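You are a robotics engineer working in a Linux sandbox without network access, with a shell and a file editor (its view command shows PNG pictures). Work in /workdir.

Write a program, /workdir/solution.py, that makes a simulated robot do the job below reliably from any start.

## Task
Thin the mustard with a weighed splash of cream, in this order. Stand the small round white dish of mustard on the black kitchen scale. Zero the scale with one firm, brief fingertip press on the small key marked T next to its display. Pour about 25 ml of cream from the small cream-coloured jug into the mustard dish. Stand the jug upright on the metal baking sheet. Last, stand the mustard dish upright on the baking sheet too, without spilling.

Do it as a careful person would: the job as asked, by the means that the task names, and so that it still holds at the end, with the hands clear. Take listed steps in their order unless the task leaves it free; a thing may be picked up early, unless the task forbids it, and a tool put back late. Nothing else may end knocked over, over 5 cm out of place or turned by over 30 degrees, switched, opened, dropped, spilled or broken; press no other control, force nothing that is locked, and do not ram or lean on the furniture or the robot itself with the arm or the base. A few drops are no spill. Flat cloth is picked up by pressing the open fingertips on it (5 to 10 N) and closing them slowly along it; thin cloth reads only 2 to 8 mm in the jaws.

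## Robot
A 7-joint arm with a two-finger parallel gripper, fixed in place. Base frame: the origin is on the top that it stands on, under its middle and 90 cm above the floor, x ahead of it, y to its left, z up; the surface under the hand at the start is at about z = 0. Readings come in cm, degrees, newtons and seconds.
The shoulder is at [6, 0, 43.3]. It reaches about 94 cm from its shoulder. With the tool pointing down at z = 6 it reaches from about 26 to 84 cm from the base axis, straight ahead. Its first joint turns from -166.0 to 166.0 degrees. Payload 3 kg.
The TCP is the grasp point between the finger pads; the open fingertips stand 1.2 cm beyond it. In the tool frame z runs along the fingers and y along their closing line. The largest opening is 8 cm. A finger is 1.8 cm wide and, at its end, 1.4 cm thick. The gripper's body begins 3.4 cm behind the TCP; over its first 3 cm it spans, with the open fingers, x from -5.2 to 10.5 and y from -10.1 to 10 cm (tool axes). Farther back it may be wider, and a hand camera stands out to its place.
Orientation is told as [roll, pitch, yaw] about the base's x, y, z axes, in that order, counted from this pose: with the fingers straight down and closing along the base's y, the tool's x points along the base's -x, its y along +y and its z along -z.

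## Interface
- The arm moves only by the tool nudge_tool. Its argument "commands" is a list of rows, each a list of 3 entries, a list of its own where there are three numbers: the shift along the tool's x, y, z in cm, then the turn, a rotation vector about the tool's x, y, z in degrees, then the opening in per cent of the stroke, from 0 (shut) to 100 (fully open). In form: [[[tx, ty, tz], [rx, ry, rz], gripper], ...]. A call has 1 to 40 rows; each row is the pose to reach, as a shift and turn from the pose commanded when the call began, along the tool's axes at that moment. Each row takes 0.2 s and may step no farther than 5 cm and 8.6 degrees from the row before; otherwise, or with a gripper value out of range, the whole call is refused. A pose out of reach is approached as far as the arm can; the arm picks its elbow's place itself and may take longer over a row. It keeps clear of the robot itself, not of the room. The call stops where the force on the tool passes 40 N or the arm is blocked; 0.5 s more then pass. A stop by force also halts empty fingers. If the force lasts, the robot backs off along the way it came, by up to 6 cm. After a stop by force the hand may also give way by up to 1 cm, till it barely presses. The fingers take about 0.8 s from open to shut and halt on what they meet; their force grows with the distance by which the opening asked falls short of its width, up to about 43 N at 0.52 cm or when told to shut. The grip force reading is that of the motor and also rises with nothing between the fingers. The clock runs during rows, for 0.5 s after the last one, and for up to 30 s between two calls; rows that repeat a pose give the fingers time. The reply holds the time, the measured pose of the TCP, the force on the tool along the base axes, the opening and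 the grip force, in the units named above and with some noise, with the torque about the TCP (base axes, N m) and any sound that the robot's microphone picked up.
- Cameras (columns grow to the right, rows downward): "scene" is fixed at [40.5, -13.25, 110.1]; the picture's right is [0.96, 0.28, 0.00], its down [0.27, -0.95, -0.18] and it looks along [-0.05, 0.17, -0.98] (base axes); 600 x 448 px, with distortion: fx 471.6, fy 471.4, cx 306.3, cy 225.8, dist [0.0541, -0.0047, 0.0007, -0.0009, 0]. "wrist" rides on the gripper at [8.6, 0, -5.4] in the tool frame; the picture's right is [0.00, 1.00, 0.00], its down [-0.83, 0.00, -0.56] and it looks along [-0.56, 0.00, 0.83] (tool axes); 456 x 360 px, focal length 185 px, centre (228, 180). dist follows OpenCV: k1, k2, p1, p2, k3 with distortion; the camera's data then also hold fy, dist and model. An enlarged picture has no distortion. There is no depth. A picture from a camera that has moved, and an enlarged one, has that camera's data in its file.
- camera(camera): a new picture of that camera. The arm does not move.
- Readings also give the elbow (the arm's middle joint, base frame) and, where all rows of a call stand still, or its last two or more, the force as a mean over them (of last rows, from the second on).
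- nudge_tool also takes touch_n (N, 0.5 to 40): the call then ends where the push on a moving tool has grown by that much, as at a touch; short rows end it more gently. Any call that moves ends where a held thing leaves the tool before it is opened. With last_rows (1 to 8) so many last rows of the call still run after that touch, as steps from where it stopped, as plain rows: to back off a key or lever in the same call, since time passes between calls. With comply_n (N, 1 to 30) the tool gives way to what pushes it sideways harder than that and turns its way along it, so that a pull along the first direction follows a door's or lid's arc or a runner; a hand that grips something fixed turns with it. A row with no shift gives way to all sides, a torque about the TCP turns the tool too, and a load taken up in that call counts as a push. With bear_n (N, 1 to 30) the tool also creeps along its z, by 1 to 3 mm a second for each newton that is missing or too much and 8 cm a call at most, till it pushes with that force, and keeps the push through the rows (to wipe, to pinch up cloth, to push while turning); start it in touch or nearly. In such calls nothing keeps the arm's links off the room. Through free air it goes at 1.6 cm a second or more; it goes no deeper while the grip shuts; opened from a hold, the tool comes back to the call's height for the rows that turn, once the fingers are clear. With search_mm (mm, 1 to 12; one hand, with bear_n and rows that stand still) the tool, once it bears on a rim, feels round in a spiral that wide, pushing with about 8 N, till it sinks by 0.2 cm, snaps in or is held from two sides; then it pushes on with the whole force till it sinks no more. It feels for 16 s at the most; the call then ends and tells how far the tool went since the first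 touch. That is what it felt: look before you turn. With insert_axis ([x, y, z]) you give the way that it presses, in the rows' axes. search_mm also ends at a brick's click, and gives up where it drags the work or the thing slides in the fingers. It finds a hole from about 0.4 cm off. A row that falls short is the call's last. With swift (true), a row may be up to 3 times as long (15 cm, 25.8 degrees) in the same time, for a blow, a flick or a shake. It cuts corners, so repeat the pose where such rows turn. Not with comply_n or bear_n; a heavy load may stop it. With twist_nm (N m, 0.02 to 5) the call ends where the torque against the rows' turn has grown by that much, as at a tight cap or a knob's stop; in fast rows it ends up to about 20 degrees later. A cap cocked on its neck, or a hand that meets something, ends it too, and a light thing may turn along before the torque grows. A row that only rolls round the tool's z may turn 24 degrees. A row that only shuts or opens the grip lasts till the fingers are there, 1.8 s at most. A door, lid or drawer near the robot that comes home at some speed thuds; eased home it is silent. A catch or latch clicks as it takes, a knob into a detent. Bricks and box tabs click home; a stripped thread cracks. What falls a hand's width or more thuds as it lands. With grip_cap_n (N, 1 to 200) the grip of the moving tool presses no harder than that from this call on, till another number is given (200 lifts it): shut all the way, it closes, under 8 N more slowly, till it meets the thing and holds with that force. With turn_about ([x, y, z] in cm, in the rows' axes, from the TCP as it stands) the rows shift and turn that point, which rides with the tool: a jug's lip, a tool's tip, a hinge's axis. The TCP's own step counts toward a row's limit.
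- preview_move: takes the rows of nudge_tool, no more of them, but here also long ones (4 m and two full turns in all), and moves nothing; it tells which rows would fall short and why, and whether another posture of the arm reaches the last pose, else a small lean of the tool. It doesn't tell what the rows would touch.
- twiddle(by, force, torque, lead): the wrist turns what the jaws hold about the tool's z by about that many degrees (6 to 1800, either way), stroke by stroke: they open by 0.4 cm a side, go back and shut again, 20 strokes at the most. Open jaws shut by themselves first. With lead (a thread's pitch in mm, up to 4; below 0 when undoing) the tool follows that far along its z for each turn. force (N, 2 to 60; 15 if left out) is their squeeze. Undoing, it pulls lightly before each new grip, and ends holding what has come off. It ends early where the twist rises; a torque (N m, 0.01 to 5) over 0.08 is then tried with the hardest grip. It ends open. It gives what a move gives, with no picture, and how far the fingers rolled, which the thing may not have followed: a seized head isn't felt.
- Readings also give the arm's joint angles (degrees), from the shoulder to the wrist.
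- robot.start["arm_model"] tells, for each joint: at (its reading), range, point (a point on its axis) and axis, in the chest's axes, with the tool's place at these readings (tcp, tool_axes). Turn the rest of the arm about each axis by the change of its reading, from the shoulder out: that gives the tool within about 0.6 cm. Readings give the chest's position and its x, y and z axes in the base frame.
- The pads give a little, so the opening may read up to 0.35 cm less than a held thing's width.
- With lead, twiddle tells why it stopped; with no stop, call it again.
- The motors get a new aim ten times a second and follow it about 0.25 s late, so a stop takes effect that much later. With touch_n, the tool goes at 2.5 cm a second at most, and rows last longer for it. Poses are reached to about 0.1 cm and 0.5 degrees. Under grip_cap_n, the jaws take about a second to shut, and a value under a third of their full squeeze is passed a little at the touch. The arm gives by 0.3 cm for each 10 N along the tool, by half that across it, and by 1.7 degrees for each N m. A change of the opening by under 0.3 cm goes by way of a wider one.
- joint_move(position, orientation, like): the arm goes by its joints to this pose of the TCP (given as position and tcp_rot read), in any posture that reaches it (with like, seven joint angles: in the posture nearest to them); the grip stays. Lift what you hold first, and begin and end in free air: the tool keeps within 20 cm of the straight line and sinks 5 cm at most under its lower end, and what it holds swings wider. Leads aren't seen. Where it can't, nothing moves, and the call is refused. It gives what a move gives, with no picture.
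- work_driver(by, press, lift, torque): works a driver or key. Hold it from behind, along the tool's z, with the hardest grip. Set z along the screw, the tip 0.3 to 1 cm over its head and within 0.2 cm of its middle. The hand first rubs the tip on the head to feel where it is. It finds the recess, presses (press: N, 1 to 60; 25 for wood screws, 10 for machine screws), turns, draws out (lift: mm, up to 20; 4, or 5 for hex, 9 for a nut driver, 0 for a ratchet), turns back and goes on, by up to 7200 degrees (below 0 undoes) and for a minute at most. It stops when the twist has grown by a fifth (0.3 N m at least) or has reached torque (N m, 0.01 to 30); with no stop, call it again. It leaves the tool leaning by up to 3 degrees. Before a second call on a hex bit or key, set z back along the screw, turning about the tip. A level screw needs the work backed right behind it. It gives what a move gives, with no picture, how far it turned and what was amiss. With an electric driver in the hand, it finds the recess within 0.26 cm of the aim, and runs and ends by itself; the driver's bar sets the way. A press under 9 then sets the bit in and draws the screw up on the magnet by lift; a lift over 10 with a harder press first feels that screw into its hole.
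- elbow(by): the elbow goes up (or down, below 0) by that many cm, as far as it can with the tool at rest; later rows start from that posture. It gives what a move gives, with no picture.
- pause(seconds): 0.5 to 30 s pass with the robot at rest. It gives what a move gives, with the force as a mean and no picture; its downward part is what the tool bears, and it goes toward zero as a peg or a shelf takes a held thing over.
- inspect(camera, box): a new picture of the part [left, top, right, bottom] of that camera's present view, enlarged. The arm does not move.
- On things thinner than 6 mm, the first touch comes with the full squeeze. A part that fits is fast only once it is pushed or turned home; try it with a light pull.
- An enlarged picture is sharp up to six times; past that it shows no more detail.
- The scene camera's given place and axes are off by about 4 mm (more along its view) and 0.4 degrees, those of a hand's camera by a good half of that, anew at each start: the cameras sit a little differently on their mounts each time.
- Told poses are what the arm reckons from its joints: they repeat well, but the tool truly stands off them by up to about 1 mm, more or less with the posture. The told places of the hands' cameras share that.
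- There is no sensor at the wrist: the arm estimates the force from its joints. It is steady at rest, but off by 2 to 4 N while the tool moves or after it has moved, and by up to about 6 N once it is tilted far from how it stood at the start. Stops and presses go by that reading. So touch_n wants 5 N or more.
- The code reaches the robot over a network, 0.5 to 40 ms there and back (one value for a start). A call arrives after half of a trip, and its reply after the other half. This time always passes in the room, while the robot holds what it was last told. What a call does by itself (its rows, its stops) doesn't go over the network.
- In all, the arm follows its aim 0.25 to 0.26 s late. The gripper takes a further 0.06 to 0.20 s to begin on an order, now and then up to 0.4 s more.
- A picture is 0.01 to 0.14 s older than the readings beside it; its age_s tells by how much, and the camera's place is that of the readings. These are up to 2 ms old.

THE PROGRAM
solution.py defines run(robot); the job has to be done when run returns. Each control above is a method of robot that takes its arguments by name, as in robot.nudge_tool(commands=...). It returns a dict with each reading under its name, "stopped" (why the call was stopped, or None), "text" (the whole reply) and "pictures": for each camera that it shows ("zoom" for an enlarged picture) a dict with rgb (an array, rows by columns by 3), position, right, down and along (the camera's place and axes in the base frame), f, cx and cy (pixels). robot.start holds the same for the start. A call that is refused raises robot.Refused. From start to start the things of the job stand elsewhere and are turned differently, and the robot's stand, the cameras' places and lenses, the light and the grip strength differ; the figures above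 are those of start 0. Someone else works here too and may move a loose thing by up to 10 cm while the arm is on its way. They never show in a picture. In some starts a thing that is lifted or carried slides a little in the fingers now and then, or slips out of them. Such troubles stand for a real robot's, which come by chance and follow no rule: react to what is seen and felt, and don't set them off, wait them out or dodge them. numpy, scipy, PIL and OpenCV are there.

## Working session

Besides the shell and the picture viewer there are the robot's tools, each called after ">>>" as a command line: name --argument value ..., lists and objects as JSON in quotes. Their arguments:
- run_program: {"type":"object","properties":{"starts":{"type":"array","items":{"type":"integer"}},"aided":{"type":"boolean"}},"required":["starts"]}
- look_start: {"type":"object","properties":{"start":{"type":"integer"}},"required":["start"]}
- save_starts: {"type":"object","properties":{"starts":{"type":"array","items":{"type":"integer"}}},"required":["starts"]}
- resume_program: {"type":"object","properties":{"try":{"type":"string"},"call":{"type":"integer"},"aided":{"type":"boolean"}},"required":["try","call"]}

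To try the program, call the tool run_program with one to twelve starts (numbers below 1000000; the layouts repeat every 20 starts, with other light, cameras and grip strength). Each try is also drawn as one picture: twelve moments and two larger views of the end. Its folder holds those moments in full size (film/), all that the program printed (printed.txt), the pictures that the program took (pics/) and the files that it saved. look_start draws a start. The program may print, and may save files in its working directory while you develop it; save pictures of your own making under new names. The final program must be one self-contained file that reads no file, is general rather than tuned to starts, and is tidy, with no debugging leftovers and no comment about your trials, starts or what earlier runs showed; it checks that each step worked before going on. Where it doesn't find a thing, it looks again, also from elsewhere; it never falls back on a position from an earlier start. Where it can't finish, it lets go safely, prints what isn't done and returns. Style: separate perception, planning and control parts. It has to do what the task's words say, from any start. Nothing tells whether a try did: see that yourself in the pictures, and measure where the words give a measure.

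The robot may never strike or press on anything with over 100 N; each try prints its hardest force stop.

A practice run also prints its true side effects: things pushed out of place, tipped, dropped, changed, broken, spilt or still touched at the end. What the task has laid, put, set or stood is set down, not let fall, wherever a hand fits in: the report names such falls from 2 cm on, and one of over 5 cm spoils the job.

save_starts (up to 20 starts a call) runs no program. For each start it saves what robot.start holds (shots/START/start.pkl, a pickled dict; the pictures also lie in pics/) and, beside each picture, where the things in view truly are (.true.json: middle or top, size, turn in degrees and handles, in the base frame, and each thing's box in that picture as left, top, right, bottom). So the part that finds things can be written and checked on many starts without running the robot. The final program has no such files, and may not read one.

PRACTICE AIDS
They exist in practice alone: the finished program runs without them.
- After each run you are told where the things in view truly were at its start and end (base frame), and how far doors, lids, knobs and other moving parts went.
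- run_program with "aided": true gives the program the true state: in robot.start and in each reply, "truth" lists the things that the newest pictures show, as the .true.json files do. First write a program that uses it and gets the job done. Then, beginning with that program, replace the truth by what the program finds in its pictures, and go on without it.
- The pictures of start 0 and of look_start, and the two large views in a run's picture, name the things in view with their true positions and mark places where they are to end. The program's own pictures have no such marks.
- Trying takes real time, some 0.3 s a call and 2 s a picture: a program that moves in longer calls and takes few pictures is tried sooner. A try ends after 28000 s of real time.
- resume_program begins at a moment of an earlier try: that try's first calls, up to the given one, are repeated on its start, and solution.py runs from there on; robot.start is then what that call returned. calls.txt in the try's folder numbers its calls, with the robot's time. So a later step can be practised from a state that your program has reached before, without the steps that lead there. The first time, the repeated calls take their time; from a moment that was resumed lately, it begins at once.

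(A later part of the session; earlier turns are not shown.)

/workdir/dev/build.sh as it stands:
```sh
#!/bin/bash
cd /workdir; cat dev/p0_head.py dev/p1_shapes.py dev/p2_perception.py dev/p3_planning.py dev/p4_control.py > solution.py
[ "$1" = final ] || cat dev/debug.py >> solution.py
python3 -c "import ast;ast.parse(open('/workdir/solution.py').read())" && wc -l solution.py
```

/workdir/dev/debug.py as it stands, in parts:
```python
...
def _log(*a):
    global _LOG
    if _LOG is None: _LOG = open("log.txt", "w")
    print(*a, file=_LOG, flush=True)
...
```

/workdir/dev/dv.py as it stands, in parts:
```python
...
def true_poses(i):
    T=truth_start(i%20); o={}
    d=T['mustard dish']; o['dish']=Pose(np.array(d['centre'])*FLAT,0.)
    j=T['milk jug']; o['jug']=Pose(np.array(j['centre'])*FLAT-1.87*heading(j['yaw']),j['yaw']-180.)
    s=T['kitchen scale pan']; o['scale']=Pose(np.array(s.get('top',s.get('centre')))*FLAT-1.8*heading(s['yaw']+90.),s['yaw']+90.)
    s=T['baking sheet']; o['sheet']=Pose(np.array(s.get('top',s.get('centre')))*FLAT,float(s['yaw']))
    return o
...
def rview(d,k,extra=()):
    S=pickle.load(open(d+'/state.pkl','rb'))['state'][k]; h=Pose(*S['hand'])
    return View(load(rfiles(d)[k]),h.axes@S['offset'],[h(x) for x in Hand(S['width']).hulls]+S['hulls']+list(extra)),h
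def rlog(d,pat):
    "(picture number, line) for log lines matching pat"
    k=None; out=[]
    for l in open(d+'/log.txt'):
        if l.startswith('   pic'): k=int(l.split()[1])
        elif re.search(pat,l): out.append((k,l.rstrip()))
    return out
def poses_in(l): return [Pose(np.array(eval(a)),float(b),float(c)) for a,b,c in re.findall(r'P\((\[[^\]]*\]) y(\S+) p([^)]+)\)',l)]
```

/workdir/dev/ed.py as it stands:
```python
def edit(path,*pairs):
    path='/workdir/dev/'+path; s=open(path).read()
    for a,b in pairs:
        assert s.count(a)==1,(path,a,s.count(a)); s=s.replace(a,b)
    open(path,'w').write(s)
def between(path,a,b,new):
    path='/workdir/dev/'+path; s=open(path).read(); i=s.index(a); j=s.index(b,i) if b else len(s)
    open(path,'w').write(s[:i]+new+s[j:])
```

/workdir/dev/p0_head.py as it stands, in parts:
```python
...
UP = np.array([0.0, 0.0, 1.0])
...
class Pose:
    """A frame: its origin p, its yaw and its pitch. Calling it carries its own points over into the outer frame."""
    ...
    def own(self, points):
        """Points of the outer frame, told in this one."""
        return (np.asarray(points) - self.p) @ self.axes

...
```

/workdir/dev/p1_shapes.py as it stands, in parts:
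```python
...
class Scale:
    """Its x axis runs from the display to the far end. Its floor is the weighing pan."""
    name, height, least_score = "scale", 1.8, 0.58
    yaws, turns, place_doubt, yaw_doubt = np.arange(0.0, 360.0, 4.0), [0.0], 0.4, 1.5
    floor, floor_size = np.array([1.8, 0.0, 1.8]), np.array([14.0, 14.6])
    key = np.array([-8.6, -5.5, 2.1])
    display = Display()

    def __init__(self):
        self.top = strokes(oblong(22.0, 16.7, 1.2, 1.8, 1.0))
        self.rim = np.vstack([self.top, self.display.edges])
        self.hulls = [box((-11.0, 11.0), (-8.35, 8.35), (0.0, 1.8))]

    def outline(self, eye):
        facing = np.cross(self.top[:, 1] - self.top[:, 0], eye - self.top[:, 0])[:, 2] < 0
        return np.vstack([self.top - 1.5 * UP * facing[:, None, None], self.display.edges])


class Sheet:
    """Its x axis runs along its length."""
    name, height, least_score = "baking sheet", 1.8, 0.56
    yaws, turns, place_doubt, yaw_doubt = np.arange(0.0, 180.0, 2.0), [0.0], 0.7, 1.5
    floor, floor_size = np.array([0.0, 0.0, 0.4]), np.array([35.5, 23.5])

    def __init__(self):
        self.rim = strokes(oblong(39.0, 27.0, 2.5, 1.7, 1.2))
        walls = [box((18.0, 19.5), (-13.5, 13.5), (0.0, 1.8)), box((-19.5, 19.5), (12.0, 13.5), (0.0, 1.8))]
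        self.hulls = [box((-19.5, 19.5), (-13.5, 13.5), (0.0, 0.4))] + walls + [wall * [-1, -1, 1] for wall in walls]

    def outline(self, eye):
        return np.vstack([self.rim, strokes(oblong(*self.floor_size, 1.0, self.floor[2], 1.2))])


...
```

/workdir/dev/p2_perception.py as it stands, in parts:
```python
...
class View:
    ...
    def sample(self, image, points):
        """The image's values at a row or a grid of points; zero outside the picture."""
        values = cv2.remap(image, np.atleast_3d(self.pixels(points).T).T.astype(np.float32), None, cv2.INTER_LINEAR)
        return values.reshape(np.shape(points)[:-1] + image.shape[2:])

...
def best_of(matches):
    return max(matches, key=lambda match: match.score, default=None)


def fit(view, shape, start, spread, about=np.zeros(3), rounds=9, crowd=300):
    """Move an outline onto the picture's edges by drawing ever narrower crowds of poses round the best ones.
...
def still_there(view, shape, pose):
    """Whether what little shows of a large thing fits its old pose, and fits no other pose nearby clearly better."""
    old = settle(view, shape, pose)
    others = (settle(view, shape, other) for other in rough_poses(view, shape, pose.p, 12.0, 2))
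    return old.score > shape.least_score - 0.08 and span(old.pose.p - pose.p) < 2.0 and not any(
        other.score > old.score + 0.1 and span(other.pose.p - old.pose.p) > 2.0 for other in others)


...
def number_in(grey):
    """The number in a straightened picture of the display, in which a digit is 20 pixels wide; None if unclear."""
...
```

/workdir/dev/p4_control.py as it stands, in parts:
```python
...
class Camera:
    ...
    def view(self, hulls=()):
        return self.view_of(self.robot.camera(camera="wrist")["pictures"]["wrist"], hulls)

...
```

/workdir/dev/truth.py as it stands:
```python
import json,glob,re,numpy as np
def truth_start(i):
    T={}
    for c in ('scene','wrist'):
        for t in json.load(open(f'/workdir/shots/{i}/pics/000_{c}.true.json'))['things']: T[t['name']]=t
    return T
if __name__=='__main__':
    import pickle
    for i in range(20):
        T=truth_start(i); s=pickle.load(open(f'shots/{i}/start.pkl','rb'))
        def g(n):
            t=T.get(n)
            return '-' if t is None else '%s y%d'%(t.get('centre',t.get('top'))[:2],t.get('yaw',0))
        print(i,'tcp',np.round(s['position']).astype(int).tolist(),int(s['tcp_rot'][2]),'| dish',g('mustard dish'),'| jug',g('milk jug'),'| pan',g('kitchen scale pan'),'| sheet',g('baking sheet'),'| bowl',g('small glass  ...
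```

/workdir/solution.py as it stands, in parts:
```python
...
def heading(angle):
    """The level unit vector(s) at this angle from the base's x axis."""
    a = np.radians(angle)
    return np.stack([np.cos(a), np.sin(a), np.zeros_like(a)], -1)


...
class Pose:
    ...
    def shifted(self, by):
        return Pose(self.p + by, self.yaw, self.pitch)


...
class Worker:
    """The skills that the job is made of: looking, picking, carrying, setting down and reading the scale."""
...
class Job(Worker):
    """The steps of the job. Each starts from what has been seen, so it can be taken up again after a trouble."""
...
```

```bash
cd /workdir && cat > /tmp/e3.py <<'EOF'
exec(open('/workdir/dev/ed.py').read())
edit('p1_shapes.py',
('name, height, least_score = "scale", 1.8, 0.58', 'name, height, least_score, least_close_score = "scale", 1.8, 0.58, 0.5'),
('name, height, least_score = "baking sheet", 1.8, 0.56', 'name, height, least_score, least_close_score = "baking sheet", 1.8, 0.56, 0.3'))
edit('p2_perception.py',
("old.score > shape.least_score - 0.08 and", "old.score > shape.least_close_score and"))
EOF
python3 /tmp/e3.py && cat > dev/exp_moved.py <<'EOF'


_run3 = run
def run(robot):
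    rng = np.random.default_rng(int(abs(robot.start["position"][0]) * 100)); done = set()
    def shift(job, key, *shapes):
        if key in done: return
        done.add(key); by = rng.uniform(4, 10) * heading(rng.uniform(0, 360))
        for shape in shapes: job.scene.poses[shape] = job.scene.poses[shape].shifted(by)
        print("belief shifted:", key, np.round(by[:2], 1)); _log("## SHIFT", key, by)
    approach, stand_on, zero = Worker.approach, Worker.stand_on, Job.zero_scale
    def approach2(self, shape):
        shift(self, "pick " + shape.name + (" full" if self.poured else ""), shape); return approach(self, shape)
    def stand_on2(self, support, *a):
        shift(self, "onto " + support.name, support); return stand_on(self, support, *a)
    def zero2(self):
        shift(self, "press", SCALE, DISH); return zero(self)
    Worker.approach, Worker.stand_on, Job.zero_scale = approach2, stand_on2, zero2
    _run3(robot)
EOF
dev/build.sh final && cp solution.py dev/solution_v6.py && dev/build.sh && cat dev/exp_moved.py >> solution.py
```

```text
1297 solution.py
1370 solution.py
```

>>> run_program --starts '[2,5,7]' --aided true

```text
start 2: the program ran to its end; ended at 566 s after 315 calls; force stops 0; side effects: none; picture: runs/022_start2/film.png
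truly, at the start (base frame, cm): mustard dish middle [62.0, 29.8, 1.6], turned -147.0 degrees; kitchen scale pan top [54.8, 12.0, 1.8], turned -90.0 degrees; kitchen scale tare button middle [44.4, 6.5, 1.9], slid to -0.0 (shut 0.0, open 0.2); milk jug middle [16.3, 29.5, 5.0], turned -82.0 degrees; baking sheet top [48.5, -14.5, 0.4], turned 0.0 degrees; small glass bowl middle [31.4, 50.8, 2.3], turned -90.0 degrees; kitchen scale middle [53.0, 12.0, 0.9], turned -90.0 degrees; spoon middle [24.5, 6.5, 0.9], turned 6.0 degrees; zucchini stick middle [61.9, 51.0, 1.9], turned -110.0 degrees
truly, at the end (base frame, cm): mustard dish middle [40.2, -11.5, 2.0], turned -156.0 degrees; kitchen scale pan top [54.8, 12.0, 1.8], turned -90.0 degrees; kitchen scale tare button middle [44.4, 6.5, 1.9], slid to -0.0 (shut 0.0, open 0.2); milk jug middle [54.9, -12.6, 5.4], turned -138.0 degrees; baking sheet top [48.5, -14.5, 0.4], turned 0.0 degrees; baking sheet middle [48.5, -14.5, 0.9], turned 0.0 degrees; whisk middle [25.0, -15.5, 2.7], turned -87.0 degrees; kitchen scale middle [53.0, 12.0, 0.9], turned -90.0 degrees; tongs middle [18.9, -16.2, 1.5], turned -92.0 degrees; teaspoon middle [22.5, 2.0, 0.7], turned -2.0 degrees; spoon middle [24.5, 6.5, 0.9], turned 6.0 degrees
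truly, parts that move: kitchen scale tare button slides from 0 (shut) to 2 (open) mm: -0 at the start, -0 to -0 on the way, -0 at the end
belief shifted: pick mustard dish [-5.1 -1.1]
trouble: approach the mustard dish is not where it was
belief shifted: onto scale [6.8 3.2]
trouble: stand_on the scale may have been moved
trouble: carry stopped in row 7: the held thing left the tool; the commanded pose is now the measured one
belief shifted: press [-3. -7.]
trouble: zero_scale the display can't be read
belief shifted: pick jug [ 3.8 -8.4]
trouble: approach the jug is not where it was
belief shifted: onto baking sheet [4.4 8.1]
trouble: stand_on the baking sheet may have been moved
belief shifted: pick jug full [-3.3  5.3]
trouble: approach the jug is not where it was
belief shifted: pick mustard dish full [-3.5  8.7]
trouble: approach the mustard dish is not where it was
Done: 25 g of cream is in the mustard; the jug and the dish stand on the baking sheet.

start 5: the program ran to its end; ended at 539 s after 301 calls; force stops 0; side effects: none; picture: runs/022_start5/film.png
truly, at the start (base frame, cm): mustard dish middle [54.2, 35.0, 1.6], turned -177.0 degrees; kitchen scale pan top [54.8, 17.0, 1.8], turned -90.0 degrees; kitchen scale tare button middle [44.4, 11.5, 1.9], slid to -0.0 (shut 0.0, open 0.2); milk jug middle [40.7, 43.2, 5.0], turned 134.0 degrees; baking sheet top [48.5, -9.5, 0.4], turned 0.0 degrees; baking sheet middle [48.5, -9.5, 0.9], turned 0.0 degrees; kitchen scale middle [53.0, 17.0, 0.9], turned -90.0 degrees; teaspoon middle [22.5, 7.0, 0.7], turned -2.0 degrees; spoon middle [24.5, 11.5, 0.9], turned 6.0 degrees
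truly, at the end (base frame, cm): mustard dish middle [40.8, -9.7, 2.0], turned 75.0 degrees; kitchen scale pan top [54.8, 17.2, 1.8], turned -91.0 degrees; kitchen scale tare button middle [44.3, 11.9, 1.9], slid to -0.0 (shut 0.0, open 0.2); milk jug middle [54.9, -8.4, 5.4], turned -122.0 degrees; baking sheet top [48.5, -9.5, 0.4], turned 0.0 degrees; baking sheet middle [48.5, -9.5, 0.9], turned 0.0 degrees; whisk middle [25.0, -10.5, 2.7], turned -87.0 degrees; kitchen scale middle [53.0, 17.2, 0.9], turned -91.0 degrees; tongs middle [18.9, -11.2, 1.5], turned -92.0 degrees; teaspoon middle [22.5, 7.0, 0.7], turned -2.0 degrees; spoon middle [24.5, 11.5, 0.9], turned 6.0 degrees
truly, parts that move: kitchen scale tare button slides from 0 (shut) to 2 (open) mm: -0 at the start, -0 to -0 on the way, -0 at the end
belief shifted: pick mustard dish [ 7.1 -2.2]
trouble: approach the mustard dish is not where it was
belief shifted: onto scale [ 0.2 -9. ]
trouble: stand_on the scale may have been moved
belief shifted: press [-1.2 -8.2]
trouble: zero_scale the display can't be read
belief shifted: pick jug [-0.9 -5.4]
trouble: approach the jug is not where it was
belief shifted: onto baking sheet [-6.2  1.4]
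trouble: stand_on the baking sheet may have been moved
belief shifted: pick jug full [ 1.7 -6. ]
trouble: approach the jug is not where it was
belief shifted: pick mustard dish full [-4.5 -6.9]
trouble: approach the mustard dish is not where it was
Done: 25 g of cream is in the mustard; the jug and the dish stand on the baking sheet.

start 7: the program ran to its end; ended at 517 s after 300 calls; force stops 0; side effects: none; picture: runs/022_start7/film.png
truly, at the start (base frame, cm): mustard dish middle [60.7, -15.4, 1.6], turned 32.0 degrees; kitchen scale pan top [50.8, -26.7, 1.8], turned -135.0 degrees; kitchen scale tare button middle [39.5, -23.3, 1.9], slid to -0.0 (shut 0.0, open 0.2); milk jug middle [52.7, 7.5, 5.0], turned 109.0 degrees; baking sheet top [30.1, -47.7, 0.4], turned -47.0 degrees; kitchen scale middle [49.5, -25.4, 0.9], turned -135.0 degrees; spoon middle [25.5, -9.2, 0.9], turned -39.0 degrees; baking sheet middle [30.1, -47.7, 0.9], turned -47.0 degrees; teaspoon middle [20.9, -11.0, 0.7], turned -47.0 degrees; whisk middle [10.3, -25.1, 2.7], turned -132.0 degrees; tongs middle [5.5, -21.3, 1.5], turned -137.0 degrees
truly, at the end (base frame, cm): mustard dish middle [35.6, -53.3, 2.0], turned -73.0 degrees; kitchen scale pan top [50.8, -26.7, 1.8], turned -135.0 degrees; kitchen scale tare button middle [39.5, -23.3, 1.9], slid to -0.0 (shut 0.0, open 0.2); milk jug middle [24.8, -39.0, 5.4], turned 163.0 degrees; baking sheet top [30.1, -47.7, 0.4], turned -47.0 degrees; baking sheet middle [30.1, -47.7, 0.9], turned -47.0 degrees; kitchen scale middle [49.5, -25.4, 0.9], turned -135.0 degrees; whisk middle [10.3, -25.1, 2.7], turned -132.0 degrees; tongs middle [5.5, -21.3, 1.5], turned -137.0 degrees
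truly, parts that move: kitchen scale tare button slides from 0 (shut) to 2 (open) mm: -0 at the start, -0 to -0 on the way, -0 at the end
belief shifted: pick mustard dish [ 5.  -2.1]
trouble: approach the mustard dish is not where it was
belief shifted: onto scale [-1.7 -7.5]
trouble: stand_on the mustard dish is not on the scale
belief shifted: press [ 4.  -4.3]
trouble: zero_scale the display can't be read
belief shifted: pick jug [ 6.8 -1.4]
trouble: approach the jug is not where it was
belief shifted: onto baking sheet [-3.7 -4.2]
trouble: stand_on the baking sheet may have been moved
belief shifted: pick jug full [-6.4  7.3]
trouble: approach the jug is not where it was
belief shifted: pick mustard dish full [-4.2  9. ]
trouble: approach the mustard dish is not where it was
Done: 25 g of cream is in the mustard; the jug and the dish stand on the baking sheet.
```

```bash
cd /workdir && grep -v 'best\|pic \|held_pose\|camera_offset\|plan_route' runs/022_start5/log.txt | awk '/SHIFT onto scale/{f=1} /SHIFT pick jug/{f=0} f' | grep -v 'locate view \(baking\|jug\)' | cut -c1-190 | head -120
```

```text
## SHIFT onto scale [ 0.20959003 -8.98038083  0.        ]
>> stand_on scale 1.00
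      plan_place Scene H([0.1, 4.04, -3.18] sw-0.2 L0.28) P([54.2, 35.1, -0.0] y140 p0) [[56.97, 7.4, 1.8]] -> P([57.0, 7.4, 1.8] y140 p0)
>> carry P([57.0, 7.4, 1.8] y140 p0) 1.00
  70.7 P([56.8, 38.1, 7.5] y140 p0) w0.55 g22 q [15, 52, 22, 101, -34, 33, -82] F [-1, 0, -2]  
  73.8 P([58.4, 23.7, 7.5] y140 p0) w0.55 g23 q [1, 46, 21, 115, -36, 26, -91] F [1, 1, -1]  
  76.5 P([59.6, 10.4, 7.5] y140 p0) w0.55 g23 q [-13, 43, 20, 121, -37, 22, -103] F [-1, 1, 0]  
      still_there view scale P([53.2, 7.4, 0.0] y0 p0) -> False
!! TROUBLE stand_on the scale may have been moved
>> free_hand
      plan_place Scene H([0.1, 4.04, -3.18] sw-0.2 L0.28) P([57.0, 7.4, 4.4] y140 p-0) array(60, 3) -> P([34.0, 30.0, 0.0] y65 p0)
>> carry P([34.0, 30.0, 0.0] y65 p0)
  78.1 P([59.6, 10.5, 7.6] y140 p0) w0.55 g23 q [-13, 43, 20, 121, -37, 22, -103] F [-2, 1, -2]  
  80.7 P([52.6, 16.7, 7.5] y110 p0) w0.55 g23 q [3, 37, 12, 132, -32, 14, -66] F [-1, -1, 0]  
  83.0 P([45.3, 22.4, 7.6] y83 p0) w0.55 g22 q [20, 33, 6, 140, -24, 8, -35] F [-1, 0, -1]  
  85.3 P([37.6, 28.2, 7.6] y65 p0) w0.53 g23 q [37, 31, 2, 146, -15, 4, -12] F [-1, 0, -1]  
>> set_down P([34.0, 30.0, 0.0] y65 p0)
  87.1 P([37.6, 28.2, 4.3] y64 p-0) w0.53 g23 q [39, 37, -1, 143, -15, 0, -10] F [-2, -2, 0]  
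  89.3 P([37.6, 28.1, 3.3] y65 p0) w0.53 g23 q [39, 39, 0, 142, -16, -1, -11] F [0, 2, 2] stopped in row 7: the force on the tool changed by as much as was aske 
>> release
  90.5 P([37.6, 28.2, 3.3] y65 p0) w2.42 g0 q [39, 39, 0, 142, -15, -1, -11] F [-1, 0, -1]  
  92.6 P([37.6, 28.1, 13.5] y65 p0) w2.42 g0 q [31, 20, 8, 150, -13, 11, -14] F [0, 0, 0]  
>> survey
  95.5 P([36.4, 21.4, 43.2] y35 p28) w7.99 g0 q [24, -13, 10, 130, 2, 90, -2] F [1, 0, 0]  
      locate view scale [37.13, 21.8, 0.0] 50.00 -> M(P([53.0, 16.4, 0.0] y-0 p0) s0.92 sh0.91)
      locate view mustard dish [37.13, 21.8, 0.0] 50.00 -> M(P([34.0, 29.4, 0.0] y0 p0) s0.80 sh1.00)
 103.9 P([39.5, -15.7, 43.2] y-25 p28) w7.99 g0 q [-6, -13, -18, 130, -3, 91, 3] F [-3, -1, 2]  
      locate view scale [40.44, -16.06, 0.0] 50.00 -> M(P([52.5, 16.5, 0.0] y-1 p0) s0.71 sh1.00)
      locate view mustard dish [40.44, -16.06, 0.4] 50.00 -> M(P([33.8, 29.3, 0.4] y0 p0) s0.84 sh1.00)
      locate view mustard dish [33.76, 29.3, 0.0] 3.00 -> M(P([33.7, 29.6, 0.0] y0 p0) s0.85 sh1.00)
>> dish_to_scale
>> pick mustard dish
>> observe mustard dish
 112.4 P([33.7, 29.4, 29.1] y47 p25) w7.99 g0 q [29, 2, 18, 136, -1, 68, 1] F [0, 1, 1]  
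      locate view scale [52.95, 16.41, 0.0] 14.00 -> M(P([53.0, 16.5, 0.0] y-0 p0) s0.87 sh0.89)
      locate view mustard dish [34.0, 29.88, 0.0] 14.00 -> M(P([34.1, 29.5, 0.0] y0 p0) s0.84 sh1.00)
>> approach mustard dish
      plan_grasp Scene mustard dish -> [H([0.0, -4.05, -3.05] sw0.0 L0.00) P([34.1, 29.5, 0.0] y50 p0)]
 116.7 P([30.9, 32.1, 13.5] y50 p-0) w2.42 g0 q [40, 18, 8, 152, -16, 10, 14] F [0, 1, 0]  
      close_pose view mustard dish P([34.1, 29.5, 0.0] y50 p0) 0.65 -> P([34.1, 29.7, 0.0] y50 p0)
 117.8 P([31.0, 32.3, 13.5] y50 p-0) w2.42 g0 q [40, 18, 9, 152, -16, 10, 14] F [-2, 1, 0]  
 123.0 P([31.0, 32.4, 3.0] y50 p-0) w2.42 g0 q [50, 39, -2, 144, -19, -3, 18] F [0, 0, 1]  
 124.1 P([31.0, 32.4, 3.0] y50 p-0) w0.44 g23 q [50, 39, -2, 144, -19, -3, 18] F [-1, 0, 1]  
      gripped_pose view mustard dish P([34.1, 29.7, 0.0] y50 p0) -> P([34.0, 29.9, 0.0] y51 p0)
>> stand_on scale 1.00
      plan_place Scene H([0.05, -3.98, -3.01] sw0.0 L0.00) P([34.0, 29.9, 0.0] y50 p0) [[56.75, 16.4, 1.8]] -> P([56.8, 16.4, 1.8] y50 p0)
>> carry P([56.8, 16.4, 1.8] y50 p0) 1.00
 126.3 P([30.9, 32.4, 7.4] y50 p-0) w0.44 g22 q [47, 31, 1, 148, -19, 2, 18] F [-1, 0, -1]  
 129.1 P([41.4, 22.7, 7.4] y50 p-0) w0.44 g23 q [25, 31, 3, 146, -24, 4, 2] F [-1, 1, -2]  
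 131.9 P([53.6, 18.9, 7.3] y50 p0) w0.44 g23 q [10, 38, 9, 129, -22, 15, -12] F [-2, 1, -2]  
      still_there view scale P([53.0, 16.4, 0.0] y-0 p0) -> True
>> set_down P([56.8, 16.4, 1.8] y50 p0)
 133.9 P([53.7, 18.9, 6.0] y50 p0) w0.44 g23 q [10, 40, 8, 128, -22, 14, -12] F [0, 0, -1]  
 136.2 P([53.7, 19.0, 4.9] y50 p-0) w0.44 g23 q [11, 42, 7, 127, -23, 13, -11] F [0, -1, -1] stopped in row 8: the force on the tool changed by as much as was aske 
>> release
 137.6 P([53.7, 19.0, 4.8] y50 p-0) w2.42 g0 q [11, 42, 7, 127, -23, 12, -11] F [0, 0, 0]  
 139.5 P([53.7, 18.9, 13.4] y50 p-0) w2.42 g0 q [6, 28, 14, 132, -18, 21, -15] F [-1, 2, 0]  
>> observe scale mustard dish
 142.0 P([52.4, 16.2, 29.5] y19 p25) w8.01 g0 q [5, 15, 14, 117, -3, 73, 2] F [-2, 1, -1]  
      locate view scale [52.95, 16.41, 0.0] 14.00 -> M(P([52.8, 16.6, 0.0] y-0 p0) s0.92 sh1.00)
      locate view mustard dish [56.78, 16.43, 1.8] 14.00 -> M(P([56.6, 16.1, 1.8] y0 p0) s0.80 sh1.00)
## SHIFT press [-1.20902857 -8.21718179  0.        ]
>> zero_scale
 147.2 P([43.0, 2.9, 13.5] y-0 p-0) w0.00 g18 q [0, 15, 2, 159, -7, 6, 10] F [0, 1, -1]  
>> weigh
 148.6 P([43.0, 2.9, 13.5] y-0 p-0) w0.00 g19 q [0, 15, 2, 159, -7, 6, 10] F [0, 2, 0]  
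      read_display view P([51.6, 8.4, 0.0] y-0 p0) -> None
 150.0 P([43.0, 2.9, 13.5] y-0 p-0) w0.00 g18 q [0, 15, 2, 159, -7, 6, 10] F [-1, 2, 0]  
      read_display view P([51.6, 8.4, 0.0] y-0 p0) -> None
 151.4 P([43.0, 2.9, 13.5] y-0 p-0) w0.00 g18 q [0, 15, 2, 159, -7, 6, 10] F [-1, 2, 0]  
      read_display view P([51.6, 8.4, 0.0] y-0 p0) -> None
 154.0 P([43.1, 2.9, 13.4] y35 p-0) w0.00 g18 q [-5, 16, 6, 158, -16, 6, -18] F [-1, -1, 0]  
>> weigh
 155.3 P([43.1, 2.9, 13.5] y35 p-0) w0.00 g18 q [-6, 16, 6, 158, -16, 6, -18] F [-1, 0, 0]  
      read_display view P([51.6, 8.4, 0.0] y-0 p0) -> None
 156.7 P([43.1, 2.9, 13.5] y35 p-0) w0.00 g18 q [-6, 16, 6, 158, -16, 6, -18] F [-1, 0, 1]  
      read_display view P([51.6, 8.4, 0.0] y-0 p0) -> None
 158.1 P([43.1, 2.9, 13.5] y35 p-0) w0.00 g18 q [-6, 16, 6, 158, -16, 6, -18] F [0, 0, 0]  
      read_display view P([51.6, 8.4, 0.0] y-0 p0) -> None
 162.1 P([43.0, 2.9, 13.5] y-35 p-0) w0.00 g18 q [5, 15, 0, 159, 1, 6, 38] F [-1, 0, 2]  
>> weigh
 163.4 P([43.0, 2.9, 13.5] y-35 p-0) w0.00 g18 q [5, 15, 0, 159, 1, 6, 38] F [-2, 0, 3]  
      read_display view P([51.6, 8.4, 0.0] y-0 p0) -> None
 164.8 P([43.0, 2.9, 13.5] y-35 p-0) w0.00 g18 q [5, 15, 0, 159, 1, 6, 38] F [-2, -1, 3]  
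      read_display view P([51.6, 8.4, 0.0] y-0 p0) -> None
 166.2 P([43.0, 2.9, 13.5] y-35 p-0) w0.00 g18 q [5, 15, 0, 159, 1, 6, 38] F [-2, -1, 3]  
      read_display view P([51.6, 8.4, 0.0] y-0 p0) -> None
 171.7 P([43.0, 3.0, 13.5] y70 p0) w0.00 g18 q [-10, 16, 9, 158, -24, 7, -47] F [-2, 1, 0]  
>> weigh
 173.0 P([43.0, 2.9, 13.5] y70 p0) w0.00 g18 q [-10, 16, 9, 158, -24, 7, -47] F [-2, 2, 0]  
      read_display view P([51.6, 8.4, 0.0] y-0 p0) -> None
 174.4 P([43.0, 2.9, 13.5] y70 p0) w0.00 g18 q [-10, 16, 9, 158, -24, 7, -47] F [-1, 2, 0]  
      read_display view P([51.6, 8.4, 0.0] y-0 p0) -> None
 175.8 P([43.0, 2.9, 13.5] y70 p0) w0.00 g18 q [-10, 16, 9, 158, -24, 7, -47] F [-1, 2, 0]  
      read_display view P([51.6, 8.4, 0.0] y-0 p0) -> None
 182.6 P([43.0, 2.8, 13.5] y-70 p0) w0.00 g18 q [9, 16, -2, 159, 9, 6, 68] F [1, 1, 1]  
>> weigh
 183.9 P([43.0, 2.8, 13.5] y-70 p0) w0.00 g18 q [9, 15, -2, 159, 9, 6, 68] F [0, 1, 1]  
      read_display view P([51.6, 8.4, 0.0] y-0 p0) -> None
 185.3 P([43.0, 2.8, 13.5] y-70 p0) w0.00 g18 q [9, 15, -2, 159, 9, 6, 68] F [1, 1, 1]  
      read_display view P([51.6, 8.4, 0.0] y-0 p0) -> None
 186.7 P([43.0, 2.8, 13.5] y-70 p0) w0.00 g18 q [9, 15, -2, 159, 9, 6, 68] F [0, 0, 1]  
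      read_display view P([51.6, 8.4, 0.0] y-0 p0) -> None
!! TROUBLE zero_scale the display can't be read
>> free_hand
>> survey
 192.1 P([36.3, 21.3, 43.1] y34 p27) w8.01 g0 q [25, -14, 10, 131, 2, 90, -1] F [0, 1, -1]  
      locate view scale [37.13, 21.8, 0.0] 50.00 -> M(P([53.0, 16.4, 0.0] y0 p0) s0.92 sh0.92)
      locate view mustard dish [37.13, 21.8, 0.0] 50.00 -> M(P([57.7, 15.5, 0.0] y0 p0) s0.64 sh0.96)
      locate view mustard dish [57.66, 15.54, 1.8] 3.00 -> M(P([56.8, 15.9, 1.8] y0 p0) s0.79 sh0.96)
 201.2 P([39.7, -15.6, 43.3] y-25 p28) w8.01 g0 q [-5, -13, -19, 130, -3, 91, 3] F [-2, 0, 1]  
      locate view scale [40.44, -16.06, 0.0] 50.00 -> M(P([52.5, 16.4, 0.0] y-1 p0) s0.71 sh1.00)
      locate view mustard dish [40.44, -16.06, 0.4] 50.00 -> M(P([57.0, 17.1, 0.4] y0 p0) s0.75 sh1.00)
      locate view mustard dish [56.97, 17.06, 1.8] 3.00 -> M(P([56.3, 16.2, 1.8] y0 p0) s0.81 sh1.00)
>> zero_scale
 209.2 P([44.5, 10.7, 13.5] y0 p0) w0.00 g17 q [16, 18, 0, 154, 0, 9, 16] F [-2, 1, 1]  
>> weigh
 210.6 P([44.5, 10.7, 13.5] y0 p0) w0.00 g17 q [16, 18, 0, 154, 0, 9, 16] F [-3, 1, 1]  
      read_display view P([53.0, 16.4, 0.0] y0 p0) -> 99
 211.9 P([44.5, 10.7, 13.5] y0 p0) w0.00 g16 q [16, 18, 0, 154, 0, 9, 16] F [-2, 1, 1]  
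```

```bash
cd /workdir && grep -v 'best\|pic \|held_pose\|plan_route' runs/022_start5/log.txt | awk '/^ 209.2/{f=1} f' | grep -v 'locate view \(baking\|jug\|mustard\)' | cut -c1-190 | head -50; grep 'locate view scale' runs/022_start5/log.txt | cut -c1-120; grep camera_offset runs/022_start5/log.txt | head -5; grep -h 'locate view scale' runs/021_start65/log.txt | cut -c1-120
```

```text
 209.2 P([44.5, 10.7, 13.5] y0 p0) w0.00 g17 q [16, 18, 0, 154, 0, 9, 16] F [-2, 1, 1]  
>> weigh
 210.6 P([44.5, 10.7, 13.5] y0 p0) w0.00 g17 q [16, 18, 0, 154, 0, 9, 16] F [-3, 1, 1]  
      read_display view P([53.0, 16.4, 0.0] y0 p0) -> 99
 211.9 P([44.5, 10.7, 13.5] y0 p0) w0.00 g16 q [16, 18, 0, 154, 0, 9, 16] F [-2, 1, 1]  
      read_display view P([53.0, 16.4, 0.0] y0 p0) -> 99
 216.8 P([44.4, 10.9, 4.1] y0 p0) w0.00 g17 q [16, 37, 0, 147, 0, -4, 16] F [-1, -2, 2]  
 219.3 P([44.3, 10.9, 5.9] y0 p-0) w0.00 g16 q [16, 33, 0, 149, 0, -2, 16] F [-1, 1, 0]  click
 221.0 P([44.3, 10.9, 13.4] y0 p-0) w0.00 g16 q [16, 18, 0, 154, 0, 8, 16] F [0, -1, 1]  
 222.1 P([44.4, 10.8, 13.6] y0 p-0) w0.00 g16 q [16, 17, 0, 154, 0, 8, 16] F [0, 1, 0]  
>> weigh
 223.4 P([44.4, 10.9, 13.6] y0 p-0) w0.00 g17 q [16, 17, 0, 154, 0, 8, 16] F [0, 0, -1]  
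      read_display view P([53.0, 16.4, 0.0] y0 p0) -> 0
 224.8 P([44.4, 10.9, 13.6] y0 p-0) w0.00 g17 q [16, 17, 0, 154, 0, 8, 16] F [0, 0, -1]  
      read_display view P([53.0, 16.4, 0.0] y0 p0) -> 0
>> pour_cream
>> pick jug
>> observe jug
 228.2 P([41.2, 40.5, 29.6] y49 p24) w8.01 g0 q [32, 22, 18, 108, -6, 75, 5] F [0, -1, -1]  
      camera_offset dict P([41.2, 40.5, 29.6] y49 p24) 8.01 -> [[0.05, 0.04, -0.04] 0.86]
      locate view scale [52.97, 16.4, 0.0] 14.00 -> M(P([53.1, 16.6, 0.0] y-2 p0) s0.90 sh1.00)
## SHIFT pick jug [-0.85024137 -5.39718542  0.        ]
>> approach jug
      plan_grasp Scene jug -> [H([5.37, 0.0, -8.5] sw4.0 L0.00) P([41.2, 36.2, 0.0] y-46 p0)]
 235.5 P([37.1, 40.5, 13.5] y-46 p-4) w4.00 g0 q [56, 27, -3, 133, -7, 21, 105] F [0, -2, 0]  
      close_pose view jug P([41.2, 36.2, 0.0] y-46 p0) 0.50 -> None
      plan_grasp Scene jug -> [H([5.37, 0.0, -8.5] sw4.0 L0.00) P([41.2, 36.2, 0.0] y-46 p0)]
 237.2 P([37.1, 40.5, 13.5] y-46 p-4) w4.00 g0 q [56, 27, -3, 133, -7, 21, 105] F [-1, 0, 1]  
      close_pose view jug P([41.2, 36.2, 0.0] y-46 p0) 0.50 -> None
!! TROUBLE approach the jug is not where it was
>> free_hand
>> survey
 242.3 P([36.2, 21.2, 43.2] y35 p27) w8.01 g0 q [33, -13, 2, 131, 0, 90, 0] F [2, 1, 1]  
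      camera_offset dict P([36.2, 21.2, 43.2] y35 p27) 8.01 -> [[0.05, -0.02, -0.04] 0.85]
      locate view scale [37.13, 21.8, 0.0] 50.00 -> M(P([53.0, 16.6, 0.0] y-1 p0) s0.93 sh0.92)
 250.8 P([39.6, -15.7, 43.0] y-25 p28) w8.01 g0 q [5, -14, -28, 130, -5, 90, 5] F [0, 1, 0]  
      camera_offset dict P([39.6, -15.7, 43.0] y-25 p28) 8.01 -> [[0.05, 0.04, -0.03] 0.94]
      locate view scale [40.44, -16.06, 0.0] 50.00 -> M(P([52.6, 16.7, 0.0] y-2 p0) s0.72 sh1.00)
>> pour_cream
>> pick jug
>> observe jug
 260.7 P([41.4, 40.4, 29.4] y49 p24) w8.01 g0 q [43, 21, 6, 108, -2, 74, 2] F [-1, 1, -1]  
      camera_offset dict P([41.4, 40.4, 29.4] y49 p24) 8.01 -> [[0.05, 0.02, -0.03] 0.86]
      locate view scale [52.97, 16.4, 0.0] 14.00 -> M(P([53.1, 16.6, 0.0] y-2 p0) s0.90 sh1.00)
>> approach jug
      plan_grasp Scene jug -> [H([5.37, 0.0, -8.5] sw4.0 L0.00) P([42.1, 41.7, 0.0] y-46 p0)]
 268.3 P([37.9, 45.9, 13.5] y-46 p-4) w4.00 g0 q [67, 33, -10, 123, 4, 26, 101] F [-1, 0, 0]  
      close_pose view jug P([42.1, 41.7, 0.0] y-46 p0) 0.50 -> P([42.0, 41.8, 0.0] y-46 p0)
 269.8 P([37.8, 46.1, 13.5] y-46 p-4) w4.00 g0 q [67, 33, -10, 123, 4, 26, 101] F [-2, -1, 0]  
 272.8 P([37.8, 46.1, 8.1] y-46 p-4) w4.00 g0 q [66, 41, -9, 120, 5, 21, 100] F [0, 1, 1]  
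      locate view scale [37.13, 21.8, 0.0] 50.00 -> M(P([53.0, 16.4, 0.0] y0 p0) s0.92 sh0.91)
      locate view scale [40.44, -16.06, 0.0] 50.00 -> M(P([52.5, 16.5, 0.0] y-1 p0) s0.70 sh1.00)
      locate view scale [52.96, 16.37, 0.0] 14.00 -> M(P([52.9, 16.5, 0.0] y-0 p0) s1.00 sh1.00)
      locate view scale [37.13, 21.8, 0.0] 50.00 -> M(P([53.0, 16.4, 0.0] y-0 p0) s0.91 sh0.91)
      locate view scale [40.44, -16.06, 0.0] 50.00 -> M(P([52.5, 16.4, 0.0] y-1 p0) s0.71 sh1.00)
      locate view scale [52.96, 16.37, 0.0] 14.00 -> M(P([52.9, 16.6, 0.0] y-0 p0) s0.98 sh1.00)
      locate view scale [37.13, 21.8, 0.0] 50.00 -> M(P([53.0, 16.4, 0.0] y-0 p0) s0.92 sh0.91)
      locate view scale [40.44, -16.06, 0.0] 50.00 -> M(P([52.5, 16.5, 0.0] y-1 p0) s0.71 sh1.00)
      locate view scale [52.95, 16.41, 0.0] 14.00 -> M(P([53.0, 16.5, 0.0] y-0 p0) s0.87 sh0.89)
      locate view scale [52.95, 16.41, 0.0] 14.00 -> M(P([52.8, 16.6, 0.0] y-0 p0) s0.92 sh1.00)
      locate view scale [37.13, 21.8, 0.0] 50.00 -> M(P([53.0, 16.4, 0.0] y0 p0) s0.92 sh0.92)
      locate view scale [40.44, -16.06, 0.0] 50.00 -> M(P([52.5, 16.4, 0.0] y-1 p0) s0.71 sh1.00)
      locate view scale [52.97, 16.4, 0.0] 14.00 -> M(P([53.1, 16.6, 0.0] y-2 p0) s0.90 sh1.00)
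      locate view scale [37.13, 21.8, 0.0] 50.00 -> M(P([53.0, 16.6, 0.0] y-1 p0) s0.93 sh0.92)
      locate view scale [40.44, -16.06, 0.0] 50.00 -> M(P([52.6, 16.7, 0.0] y-2 p0) s0.72 sh1.00)
      locate view scale [52.97, 16.4, 0.0] 14.00 -> M(P([53.1, 16.6, 0.0] y-2 p0) s0.90 sh1.00)
      locate view scale [37.13, 21.8, 0.0] 50.00 -> M(P([53.0, 16.6, 0.0] y-1 p0) s0.94 sh0.90)
      locate view scale [40.44, -16.06, 0.0] 50.00 -> M(P([52.6, 16.6, 0.0] y-2 p0) s0.72 sh1.00)
      locate view scale [52.97, 16.4, 0.0] 14.00 -> M(P([53.1, 16.7, 0.0] y-1 p0) s0.91 sh0.96)
      locate view scale [37.13, 21.8, 0.0] 50.00 -> M(P([53.0, 16.6, 0.0] y-1 p0) s0.92 sh0.91)
      locate view scale [40.44, -16.06, 0.0] 50.00 -> M(P([52.6, 16.6, 0.0] y-3 p0) s0.71 sh1.00)
      locate view scale [52.97, 16.4, 0.0] 14.00 -> M(P([53.1, 16.7, 0.0] y-1 p0) s0.89 sh0.94)
      locate view scale [52.97, 16.4, 0.0] 14.00 -> M(P([52.8, 16.7, 0.0] y-2 p0) s0.73 sh0.99)
      locate view scale [52.97, 16.4, 0.0] 14.00 -> M(P([52.9, 16.9, 0.0] y-1 p0) s0.95 sh1.00)
      locate view scale [37.13, 21.8, 0.0] 50.00 -> M(P([53.0, 16.6, 0.0] y-1 p0) s0.94 sh0.90)
      locate view scale [40.44, -16.06, 0.0] 50.00 -> M(P([52.6, 16.7, 0.0] y-2 p0) s0.72 sh1.00)
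      locate view scale [52.97, 16.4, 0.0] 14.00 -> M(P([52.9, 16.9, 0.0] y-1 p0) s0.96 sh1.00)
      locate view scale [52.97, 16.4, 0.0] 14.00 -> M(P([52.8, 16.7, 0.0] y358 p0) s0.74 sh1.00)
      locate view scale [52.97, 16.4, 0.0] 14.00 -> M(P([52.8, 16.7, 0.0] y-2 p0) s0.74 sh0.99)
      camera_offset dict P([48.1, -6.0, 35.3] y-0 p0) 8.01 -> [[0.03, 0.0, -0.04] 0.85]
      camera_offset dict P([36.4, 21.3, 43.2] y35 p28) 8.01 -> [[0.04, -0.01, -0.01] 0.86]
      camera_offset dict P([39.6, -15.7, 43.0] y-25 p28) 8.01 -> [[0.05, 0.04, 0.02] 0.95]
      camera_offset dict P([50.4, 31.7, 30.1] y36 p18) 8.01 -> [[0.06, 0.01, -0.0] 0.90]
      camera_offset dict P([36.3, 21.2, 43.1] y35 p27) 8.01 -> [[0.02, 0.02, 0.01] 0.87]
      locate view scale [37.13, 21.8, 0.0] 50.00 -> M(P([53.0, 16.7, 0.0] y1 p0) s0.95 sh0.89)
      locate view scale [40.44, -16.06, 0.0] 50.00 -> M(P([52.6, 16.8, 0.0] y-0 p0) s0.76 sh1.00)
      locate view scale [53.0, 16.66, 0.0] 14.00 -> M(P([53.0, 16.8, 0.0] y-0 p0) s1.00 sh1.00)
      locate view scale [53.0, 16.66, 0.0] 14.00 -> M(P([52.9, 16.8, 0.0] y-0 p0) s0.93 sh1.00)
      locate view scale [52.92, 16.79, 0.0] 14.00 -> M(P([53.1, 16.7, 0.0] y-0 p0) s0.84 sh1.00)
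      locate view scale [52.92, 16.79, 0.0] 14.00 -> M(P([52.8, 16.8, 0.0] y-0 p0) s0.78 sh0.99)
      locate view scale [52.92, 16.79, 0.0] 14.00 -> M(P([52.9, 16.8, 0.0] y0 p0) s0.95 sh1.00)
      locate view scale [52.92, 16.79, 0.0] 14.00 -> M(P([52.8, 16.8, 0.0] y-0 p0) s0.77 sh0.99)
      locate view scale [52.92, 16.79, 0.0] 14.00 -> M(P([52.8, 16.8, 0.0] y-0 p0) s0.80 sh0.99)
```

```bash
cd /workdir && cat > /tmp/s3.py <<'EOF'
exec(open('/workdir/dev/dv.py').read())
E=[]
for d in sorted(glob.glob('/workdir/runs/021_start*')+glob.glob('/workdir/runs/016_start*')+glob.glob('/workdir/runs/022_start*')):
    n=int(d.split('start')[1]); T=true_poses(n)['scale']
    k,l=[(k,l) for k,l in rlog(d,'read_display') if 'None' not in l][0]
    v,h=rview(d,k); pose=poses_in(l)[0]
    out=[]
    for zs in (0.1,0.0):
        m=fit(v,SCALE.display,pose,(0.3,0.3,zs,1.0,0.0),SCALE.display.middle,rounds=7,crowd=120)
        out.append(T.own(m.pose(SCALE.key))-SCALE.key)
    e0=T.own(pose(SCALE.key))-SCALE.key
    E.append([e0]+out); print(d[-11:],'hand yaw %.0f'%(h.yaw-T.yaw),e0.round(2),out[0].round(2),out[1].round(2),'%.2f'%m.score)
E=np.array(E); print(E.mean(0).round(2)); print(E.std(0).round(2)); print(np.abs(E).max(0).round(2))
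EOF
python3 /tmp/s3.py
```

```text
016_start26 hand yaw -0 [-0.11 -0.07  0.  ] [0.01 0.01 0.02] [0.02 0.02 0.  ] 1.08
016_start44 hand yaw -0 [-0.2 -0.1  0. ] [-0.04  0.04  0.04] [-0.02  0.05  0.  ] 1.01
016_start45 hand yaw 1 [-0.  -0.1  0. ] [ 0.06 -0.06 -0.03] [ 0.04 -0.07  0.  ] 1.01
016_start50 hand yaw -0 [-0.  -0.1  0. ] [ 0.06  0.04 -0.  ] [0.06 0.03 0.  ] 1.06
016_start57 hand yaw 70 [ 0.03 -0.21  0.  ] [0.14 0.12 0.01] [0.14 0.13 0.  ] 1.06
016_start58 hand yaw 34 [-0.1 -0.1  0. ] [ 0.03  0.12 -0.09] [-0.03  0.07  0.  ] 0.80
021_start60 hand yaw 0 [-0.  -0.2  0. ] [ 0.02 -0.09 -0.12] [-0.04 -0.15  0.  ] 0.89
021_start61 hand yaw 0 [-0.2 -0.1  0. ] [ 0.01  0.02 -0.09] [-0.03 -0.01  0.  ] 0.99
021_start62 hand yaw 0 [-0.1 -0.1  0. ] [ 0.06  0.02 -0.11] [ 0.01 -0.01  0.  ] 0.99
021_start63 hand yaw -0 [-0.1 -0.2  0. ] [ 0.04  0.01 -0.02] [ 0.02 -0.    0.  ] 1.01
021_start64 hand yaw 0 [-0.1  0.   0. ] [-0.07  0.01  0.07] [-0.04  0.03  0.  ] 0.99
021_start65 hand yaw -0 [-0.1 -0.2  0. ] [ 0.02  0.02 -0.07] [-0.01 -0.    0.  ] 0.87
021_start66 hand yaw 0 [-0.11 -0.07  0.  ] [-0.   -0.01 -0.01] [-0.01 -0.02  0.  ] 1.02
021_start67 hand yaw -0 [-0.04  0.    0.  ] [0.08 0.11 0.04] [0.1  0.12 0.  ] 1.00
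021_start68 hand yaw 0 [-0.1 -0.1  0. ] [0.02 0.03 0.03] [0.03 0.04 0.  ] 1.03
021_start69 hand yaw 35 [ 0.1 -0.2  0. ] [ 0.15  0.03 -0.06] [ 0.12 -0.    0.  ] 0.90
021_start70 hand yaw -0 [-0.1 -0.1  0. ] [0.08 0.12 0.03] [0.1  0.13 0.  ] 1.03
021_start71 hand yaw 35 [-0.2 -0.1  0. ] [-0.03  0.07 -0.1 ] [-0.07  0.01  0.  ] 0.88
/022_start2 hand yaw -1 [-0.2 -0.2  0. ] [ 0.01  0.12 -0.06] [-0.01  0.1   0.  ] 1.02
/022_start5 hand yaw 0 [-0.  -0.6  0. ] [ 0.01  0.01 -0.11] [-0.05 -0.03  0.  ] 0.92
/022_start7 hand yaw -0 [-0.25 -0.21  0.  ] [-0.08  0.02 -0.02] [-0.1   0.01  0.  ] 1.05
[[-0.09 -0.15  0.  ]
 [ 0.03  0.04 -0.03]
 [ 0.01  0.02  0.  ]]
[[0.09 0.12 0.  ]
 [0.06 0.06 0.06]
 [0.06 0.07 0.  ]]
[[0.25 0.6  0.  ]
 [0.15 0.12 0.12]
 [0.14 0.15 0.  ]]
```

```bash
cd /workdir && cat > /tmp/s4.py <<'EOF'
exec(open('/workdir/dev/dv.py').read())
rng=np.random.default_rng(1)
def rd(view,scale,s,rounds,crowd):
    match = fit(view, SCALE.display, scale, (s, s, 0.1, 1.0, 0.0), SCALE.display.middle, rounds=rounds, crowd=crowd)
    y, x = np.meshgrid((48.5 - np.arange(98)) * 0.0585, (19.5 - np.arange(40)) * 0.0585)
    window = match.pose(SCALE.display.middle + np.dstack([x, y, 0 * x]))
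    if view.sample(view.clear, window[4:-4, 8:-8]).min() < 0.5: return None
    return number_in(view.sample(view.rgb, window).mean(2))
import collections
S=collections.Counter(); N=collections.Counter()
for d in sorted(glob.glob('/workdir/runs/021_start*')+glob.glob('/workdir/runs/016_start*'))[int(sys.argv[1])::2]:
    n=int(d.split('start')[1]); T=true_poses(n)['scale']
    L=[(k,l) for k,l in rlog(d,'read_display') if 'None' not in l]
    for k,l in (L[0],L[8],L[-1]):
        v,h=rview(d,k); want=int(l.split('->')[1])
        for off in (0.0,0.4,0.7,1.0):
            for j in range(3):
                pose=Pose(T.p+off*heading(rng.uniform(0,360)),T.yaw+rng.normal(0,0.7))
                for cfg in ((0.3,7,120),(0.45,8,150),(0.6,9,200)):
                    g=rd(v,pose,*cfg); N[off,cfg]+=1; S[off,cfg,'none']+=g is None; S[off,cfg,'wrong']+=g not in (None,want)
for key in sorted(N): print(key,N[key],'none',S[key+('none',)],'wrong',S[key+('wrong',)])
EOF
export OMP_NUM_THREADS=1 OPENBLAS_NUM_THREADS=1; (timeout 560 python3 /tmp/s4.py 0 > /tmp/o0 & timeout 560 python3 /tmp/s4.py 1 >/tmp/o1; wait); paste /tmp/o0 /tmp/o1
```

```text
(0.0, (0.3, 7, 120)) 81 none 0 wrong 0	(0.0, (0.3, 7, 120)) 81 none 0 wrong 0
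(0.0, (0.45, 8, 150)) 81 none 0 wrong 0	(0.0, (0.45, 8, 150)) 81 none 0 wrong 0
(0.0, (0.6, 9, 200)) 81 none 0 wrong 0	(0.0, (0.6, 9, 200)) 81 none 3 wrong 0
(0.4, (0.3, 7, 120)) 81 none 0 wrong 0	(0.4, (0.3, 7, 120)) 81 none 0 wrong 0
(0.4, (0.45, 8, 150)) 81 none 0 wrong 0	(0.4, (0.45, 8, 150)) 81 none 1 wrong 0
(0.4, (0.6, 9, 200)) 81 none 0 wrong 0	(0.4, (0.6, 9, 200)) 81 none 4 wrong 0
(0.7, (0.3, 7, 120)) 81 none 4 wrong 0	(0.7, (0.3, 7, 120)) 81 none 5 wrong 2
(0.7, (0.45, 8, 150)) 81 none 0 wrong 0	(0.7, (0.45, 8, 150)) 81 none 5 wrong 0
(0.7, (0.6, 9, 200)) 81 none 3 wrong 0	(0.7, (0.6, 9, 200)) 81 none 9 wrong 0
(1.0, (0.3, 7, 120)) 81 none 16 wrong 4	(1.0, (0.3, 7, 120)) 81 none 18 wrong 3
(1.0, (0.45, 8, 150)) 81 none 8 wrong 0	(1.0, (0.45, 8, 150)) 81 none 6 wrong 0
(1.0, (0.6, 9, 200)) 81 none 4 wrong 0	(1.0, (0.6, 9, 200)) 81 none 7 wrong 0
```

```bash
cd /workdir && cat > /tmp/s4.py <<'EOF'
exec(open('/workdir/dev/dv.py').read())
rng=np.random.default_rng(1)
def rd(view,scale,r):
    starts=[scale.shifted(by) for by in ([0*UP]+list(r*heading(scale.yaw+np.array([45.,135,225,315]))) if r else [0*UP])]
    match = best_of(fit(view, SCALE.display, s, (0.3, 0.3, 0.1, 1.0, 0.0), SCALE.display.middle, rounds=7, crowd=120) for s in starts)
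    y, x = np.meshgrid((48.5 - np.arange(98)) * 0.0585, (19.5 - np.arange(40)) * 0.0585)
    window = match.pose(SCALE.display.middle + np.dstack([x, y, 0 * x]))
    if view.sample(view.clear, window[4:-4, 8:-8]).min() < 0.5: return None,match.score
    return number_in(view.sample(view.rgb, window).mean(2)),match.score
import collections
S=collections.Counter(); N=collections.Counter(); SC=collections.defaultdict(list); t=time.process_time()
for d in sorted(glob.glob('/workdir/runs/021_start*')+glob.glob('/workdir/runs/016_start*'))[int(sys.argv[1])::2]:
    n=int(d.split('start')[1]); T=true_poses(n)['scale']
    L=[(k,l) for k,l in rlog(d,'read_display') if 'None' not in l]
    for k,l in (L[0],L[8],L[-1]):
        v,h=rview(d,k); want=int(l.split('->')[1])
        for off in (0.0,0.7,1.0):
            for j in range(3):
                pose=Pose(T.p+off*heading(rng.uniform(0,360)),T.yaw+rng.normal(0,0.7))
                for cfg in (0,0.6):
                    g,s=rd(v,pose,cfg); N[off,cfg]+=1; S[off,cfg,'none']+=g is None; S[off,cfg,'wrong']+=g not in (None,want)
                    SC['none' if g is None else 'ok' if g==want else 'wrong'].append(s)
for key in sorted(N): print(key,N[key],'none',S[key+('none',)],'wrong',S[key+('wrong',)])
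for k in SC: print(k,np.percentile(SC[k],[0,2,10,50,90,100]).round(2))
print((time.process_time()-t)/sum(N.values())/3)
EOF
export OMP_NUM_THREADS=1 OPENBLAS_NUM_THREADS=1; (timeout 560 python3 /tmp/s4.py 0 > /tmp/o0 & timeout 560 python3 /tmp/s4.py 1 >/tmp/o1; wait); paste /tmp/o0 /tmp/o1
```

```text
(0.0, 0) 81 none 0 wrong 0	(0.0, 0) 81 none 0 wrong 0
(0.0, 0.6) 81 none 0 wrong 0	(0.0, 0.6) 81 none 0 wrong 0
(0.7, 0) 81 none 1 wrong 1	(0.7, 0) 81 none 6 wrong 1
(0.7, 0.6) 81 none 0 wrong 0	(0.7, 0.6) 81 none 0 wrong 0
(1.0, 0) 81 none 22 wrong 5	(1.0, 0) 81 none 16 wrong 3
(1.0, 0.6) 81 none 0 wrong 0	(1.0, 0.6) 81 none 0 wrong 0
ok [0.32 0.78 1.   1.05 1.08 1.1 ]	ok [0.36 0.74 0.94 1.06 1.08 1.1 ]
none [0.04 0.12 0.26 0.47 0.74 0.75]	none [0.02 0.05 0.19 0.43 0.78 0.81]
wrong [0.65 0.66 0.69 0.73 0.8  0.8 ]	wrong [0.72 0.72 0.74 0.79 0.81 0.82]
0.040826909838820306	0.04511437862345679
```

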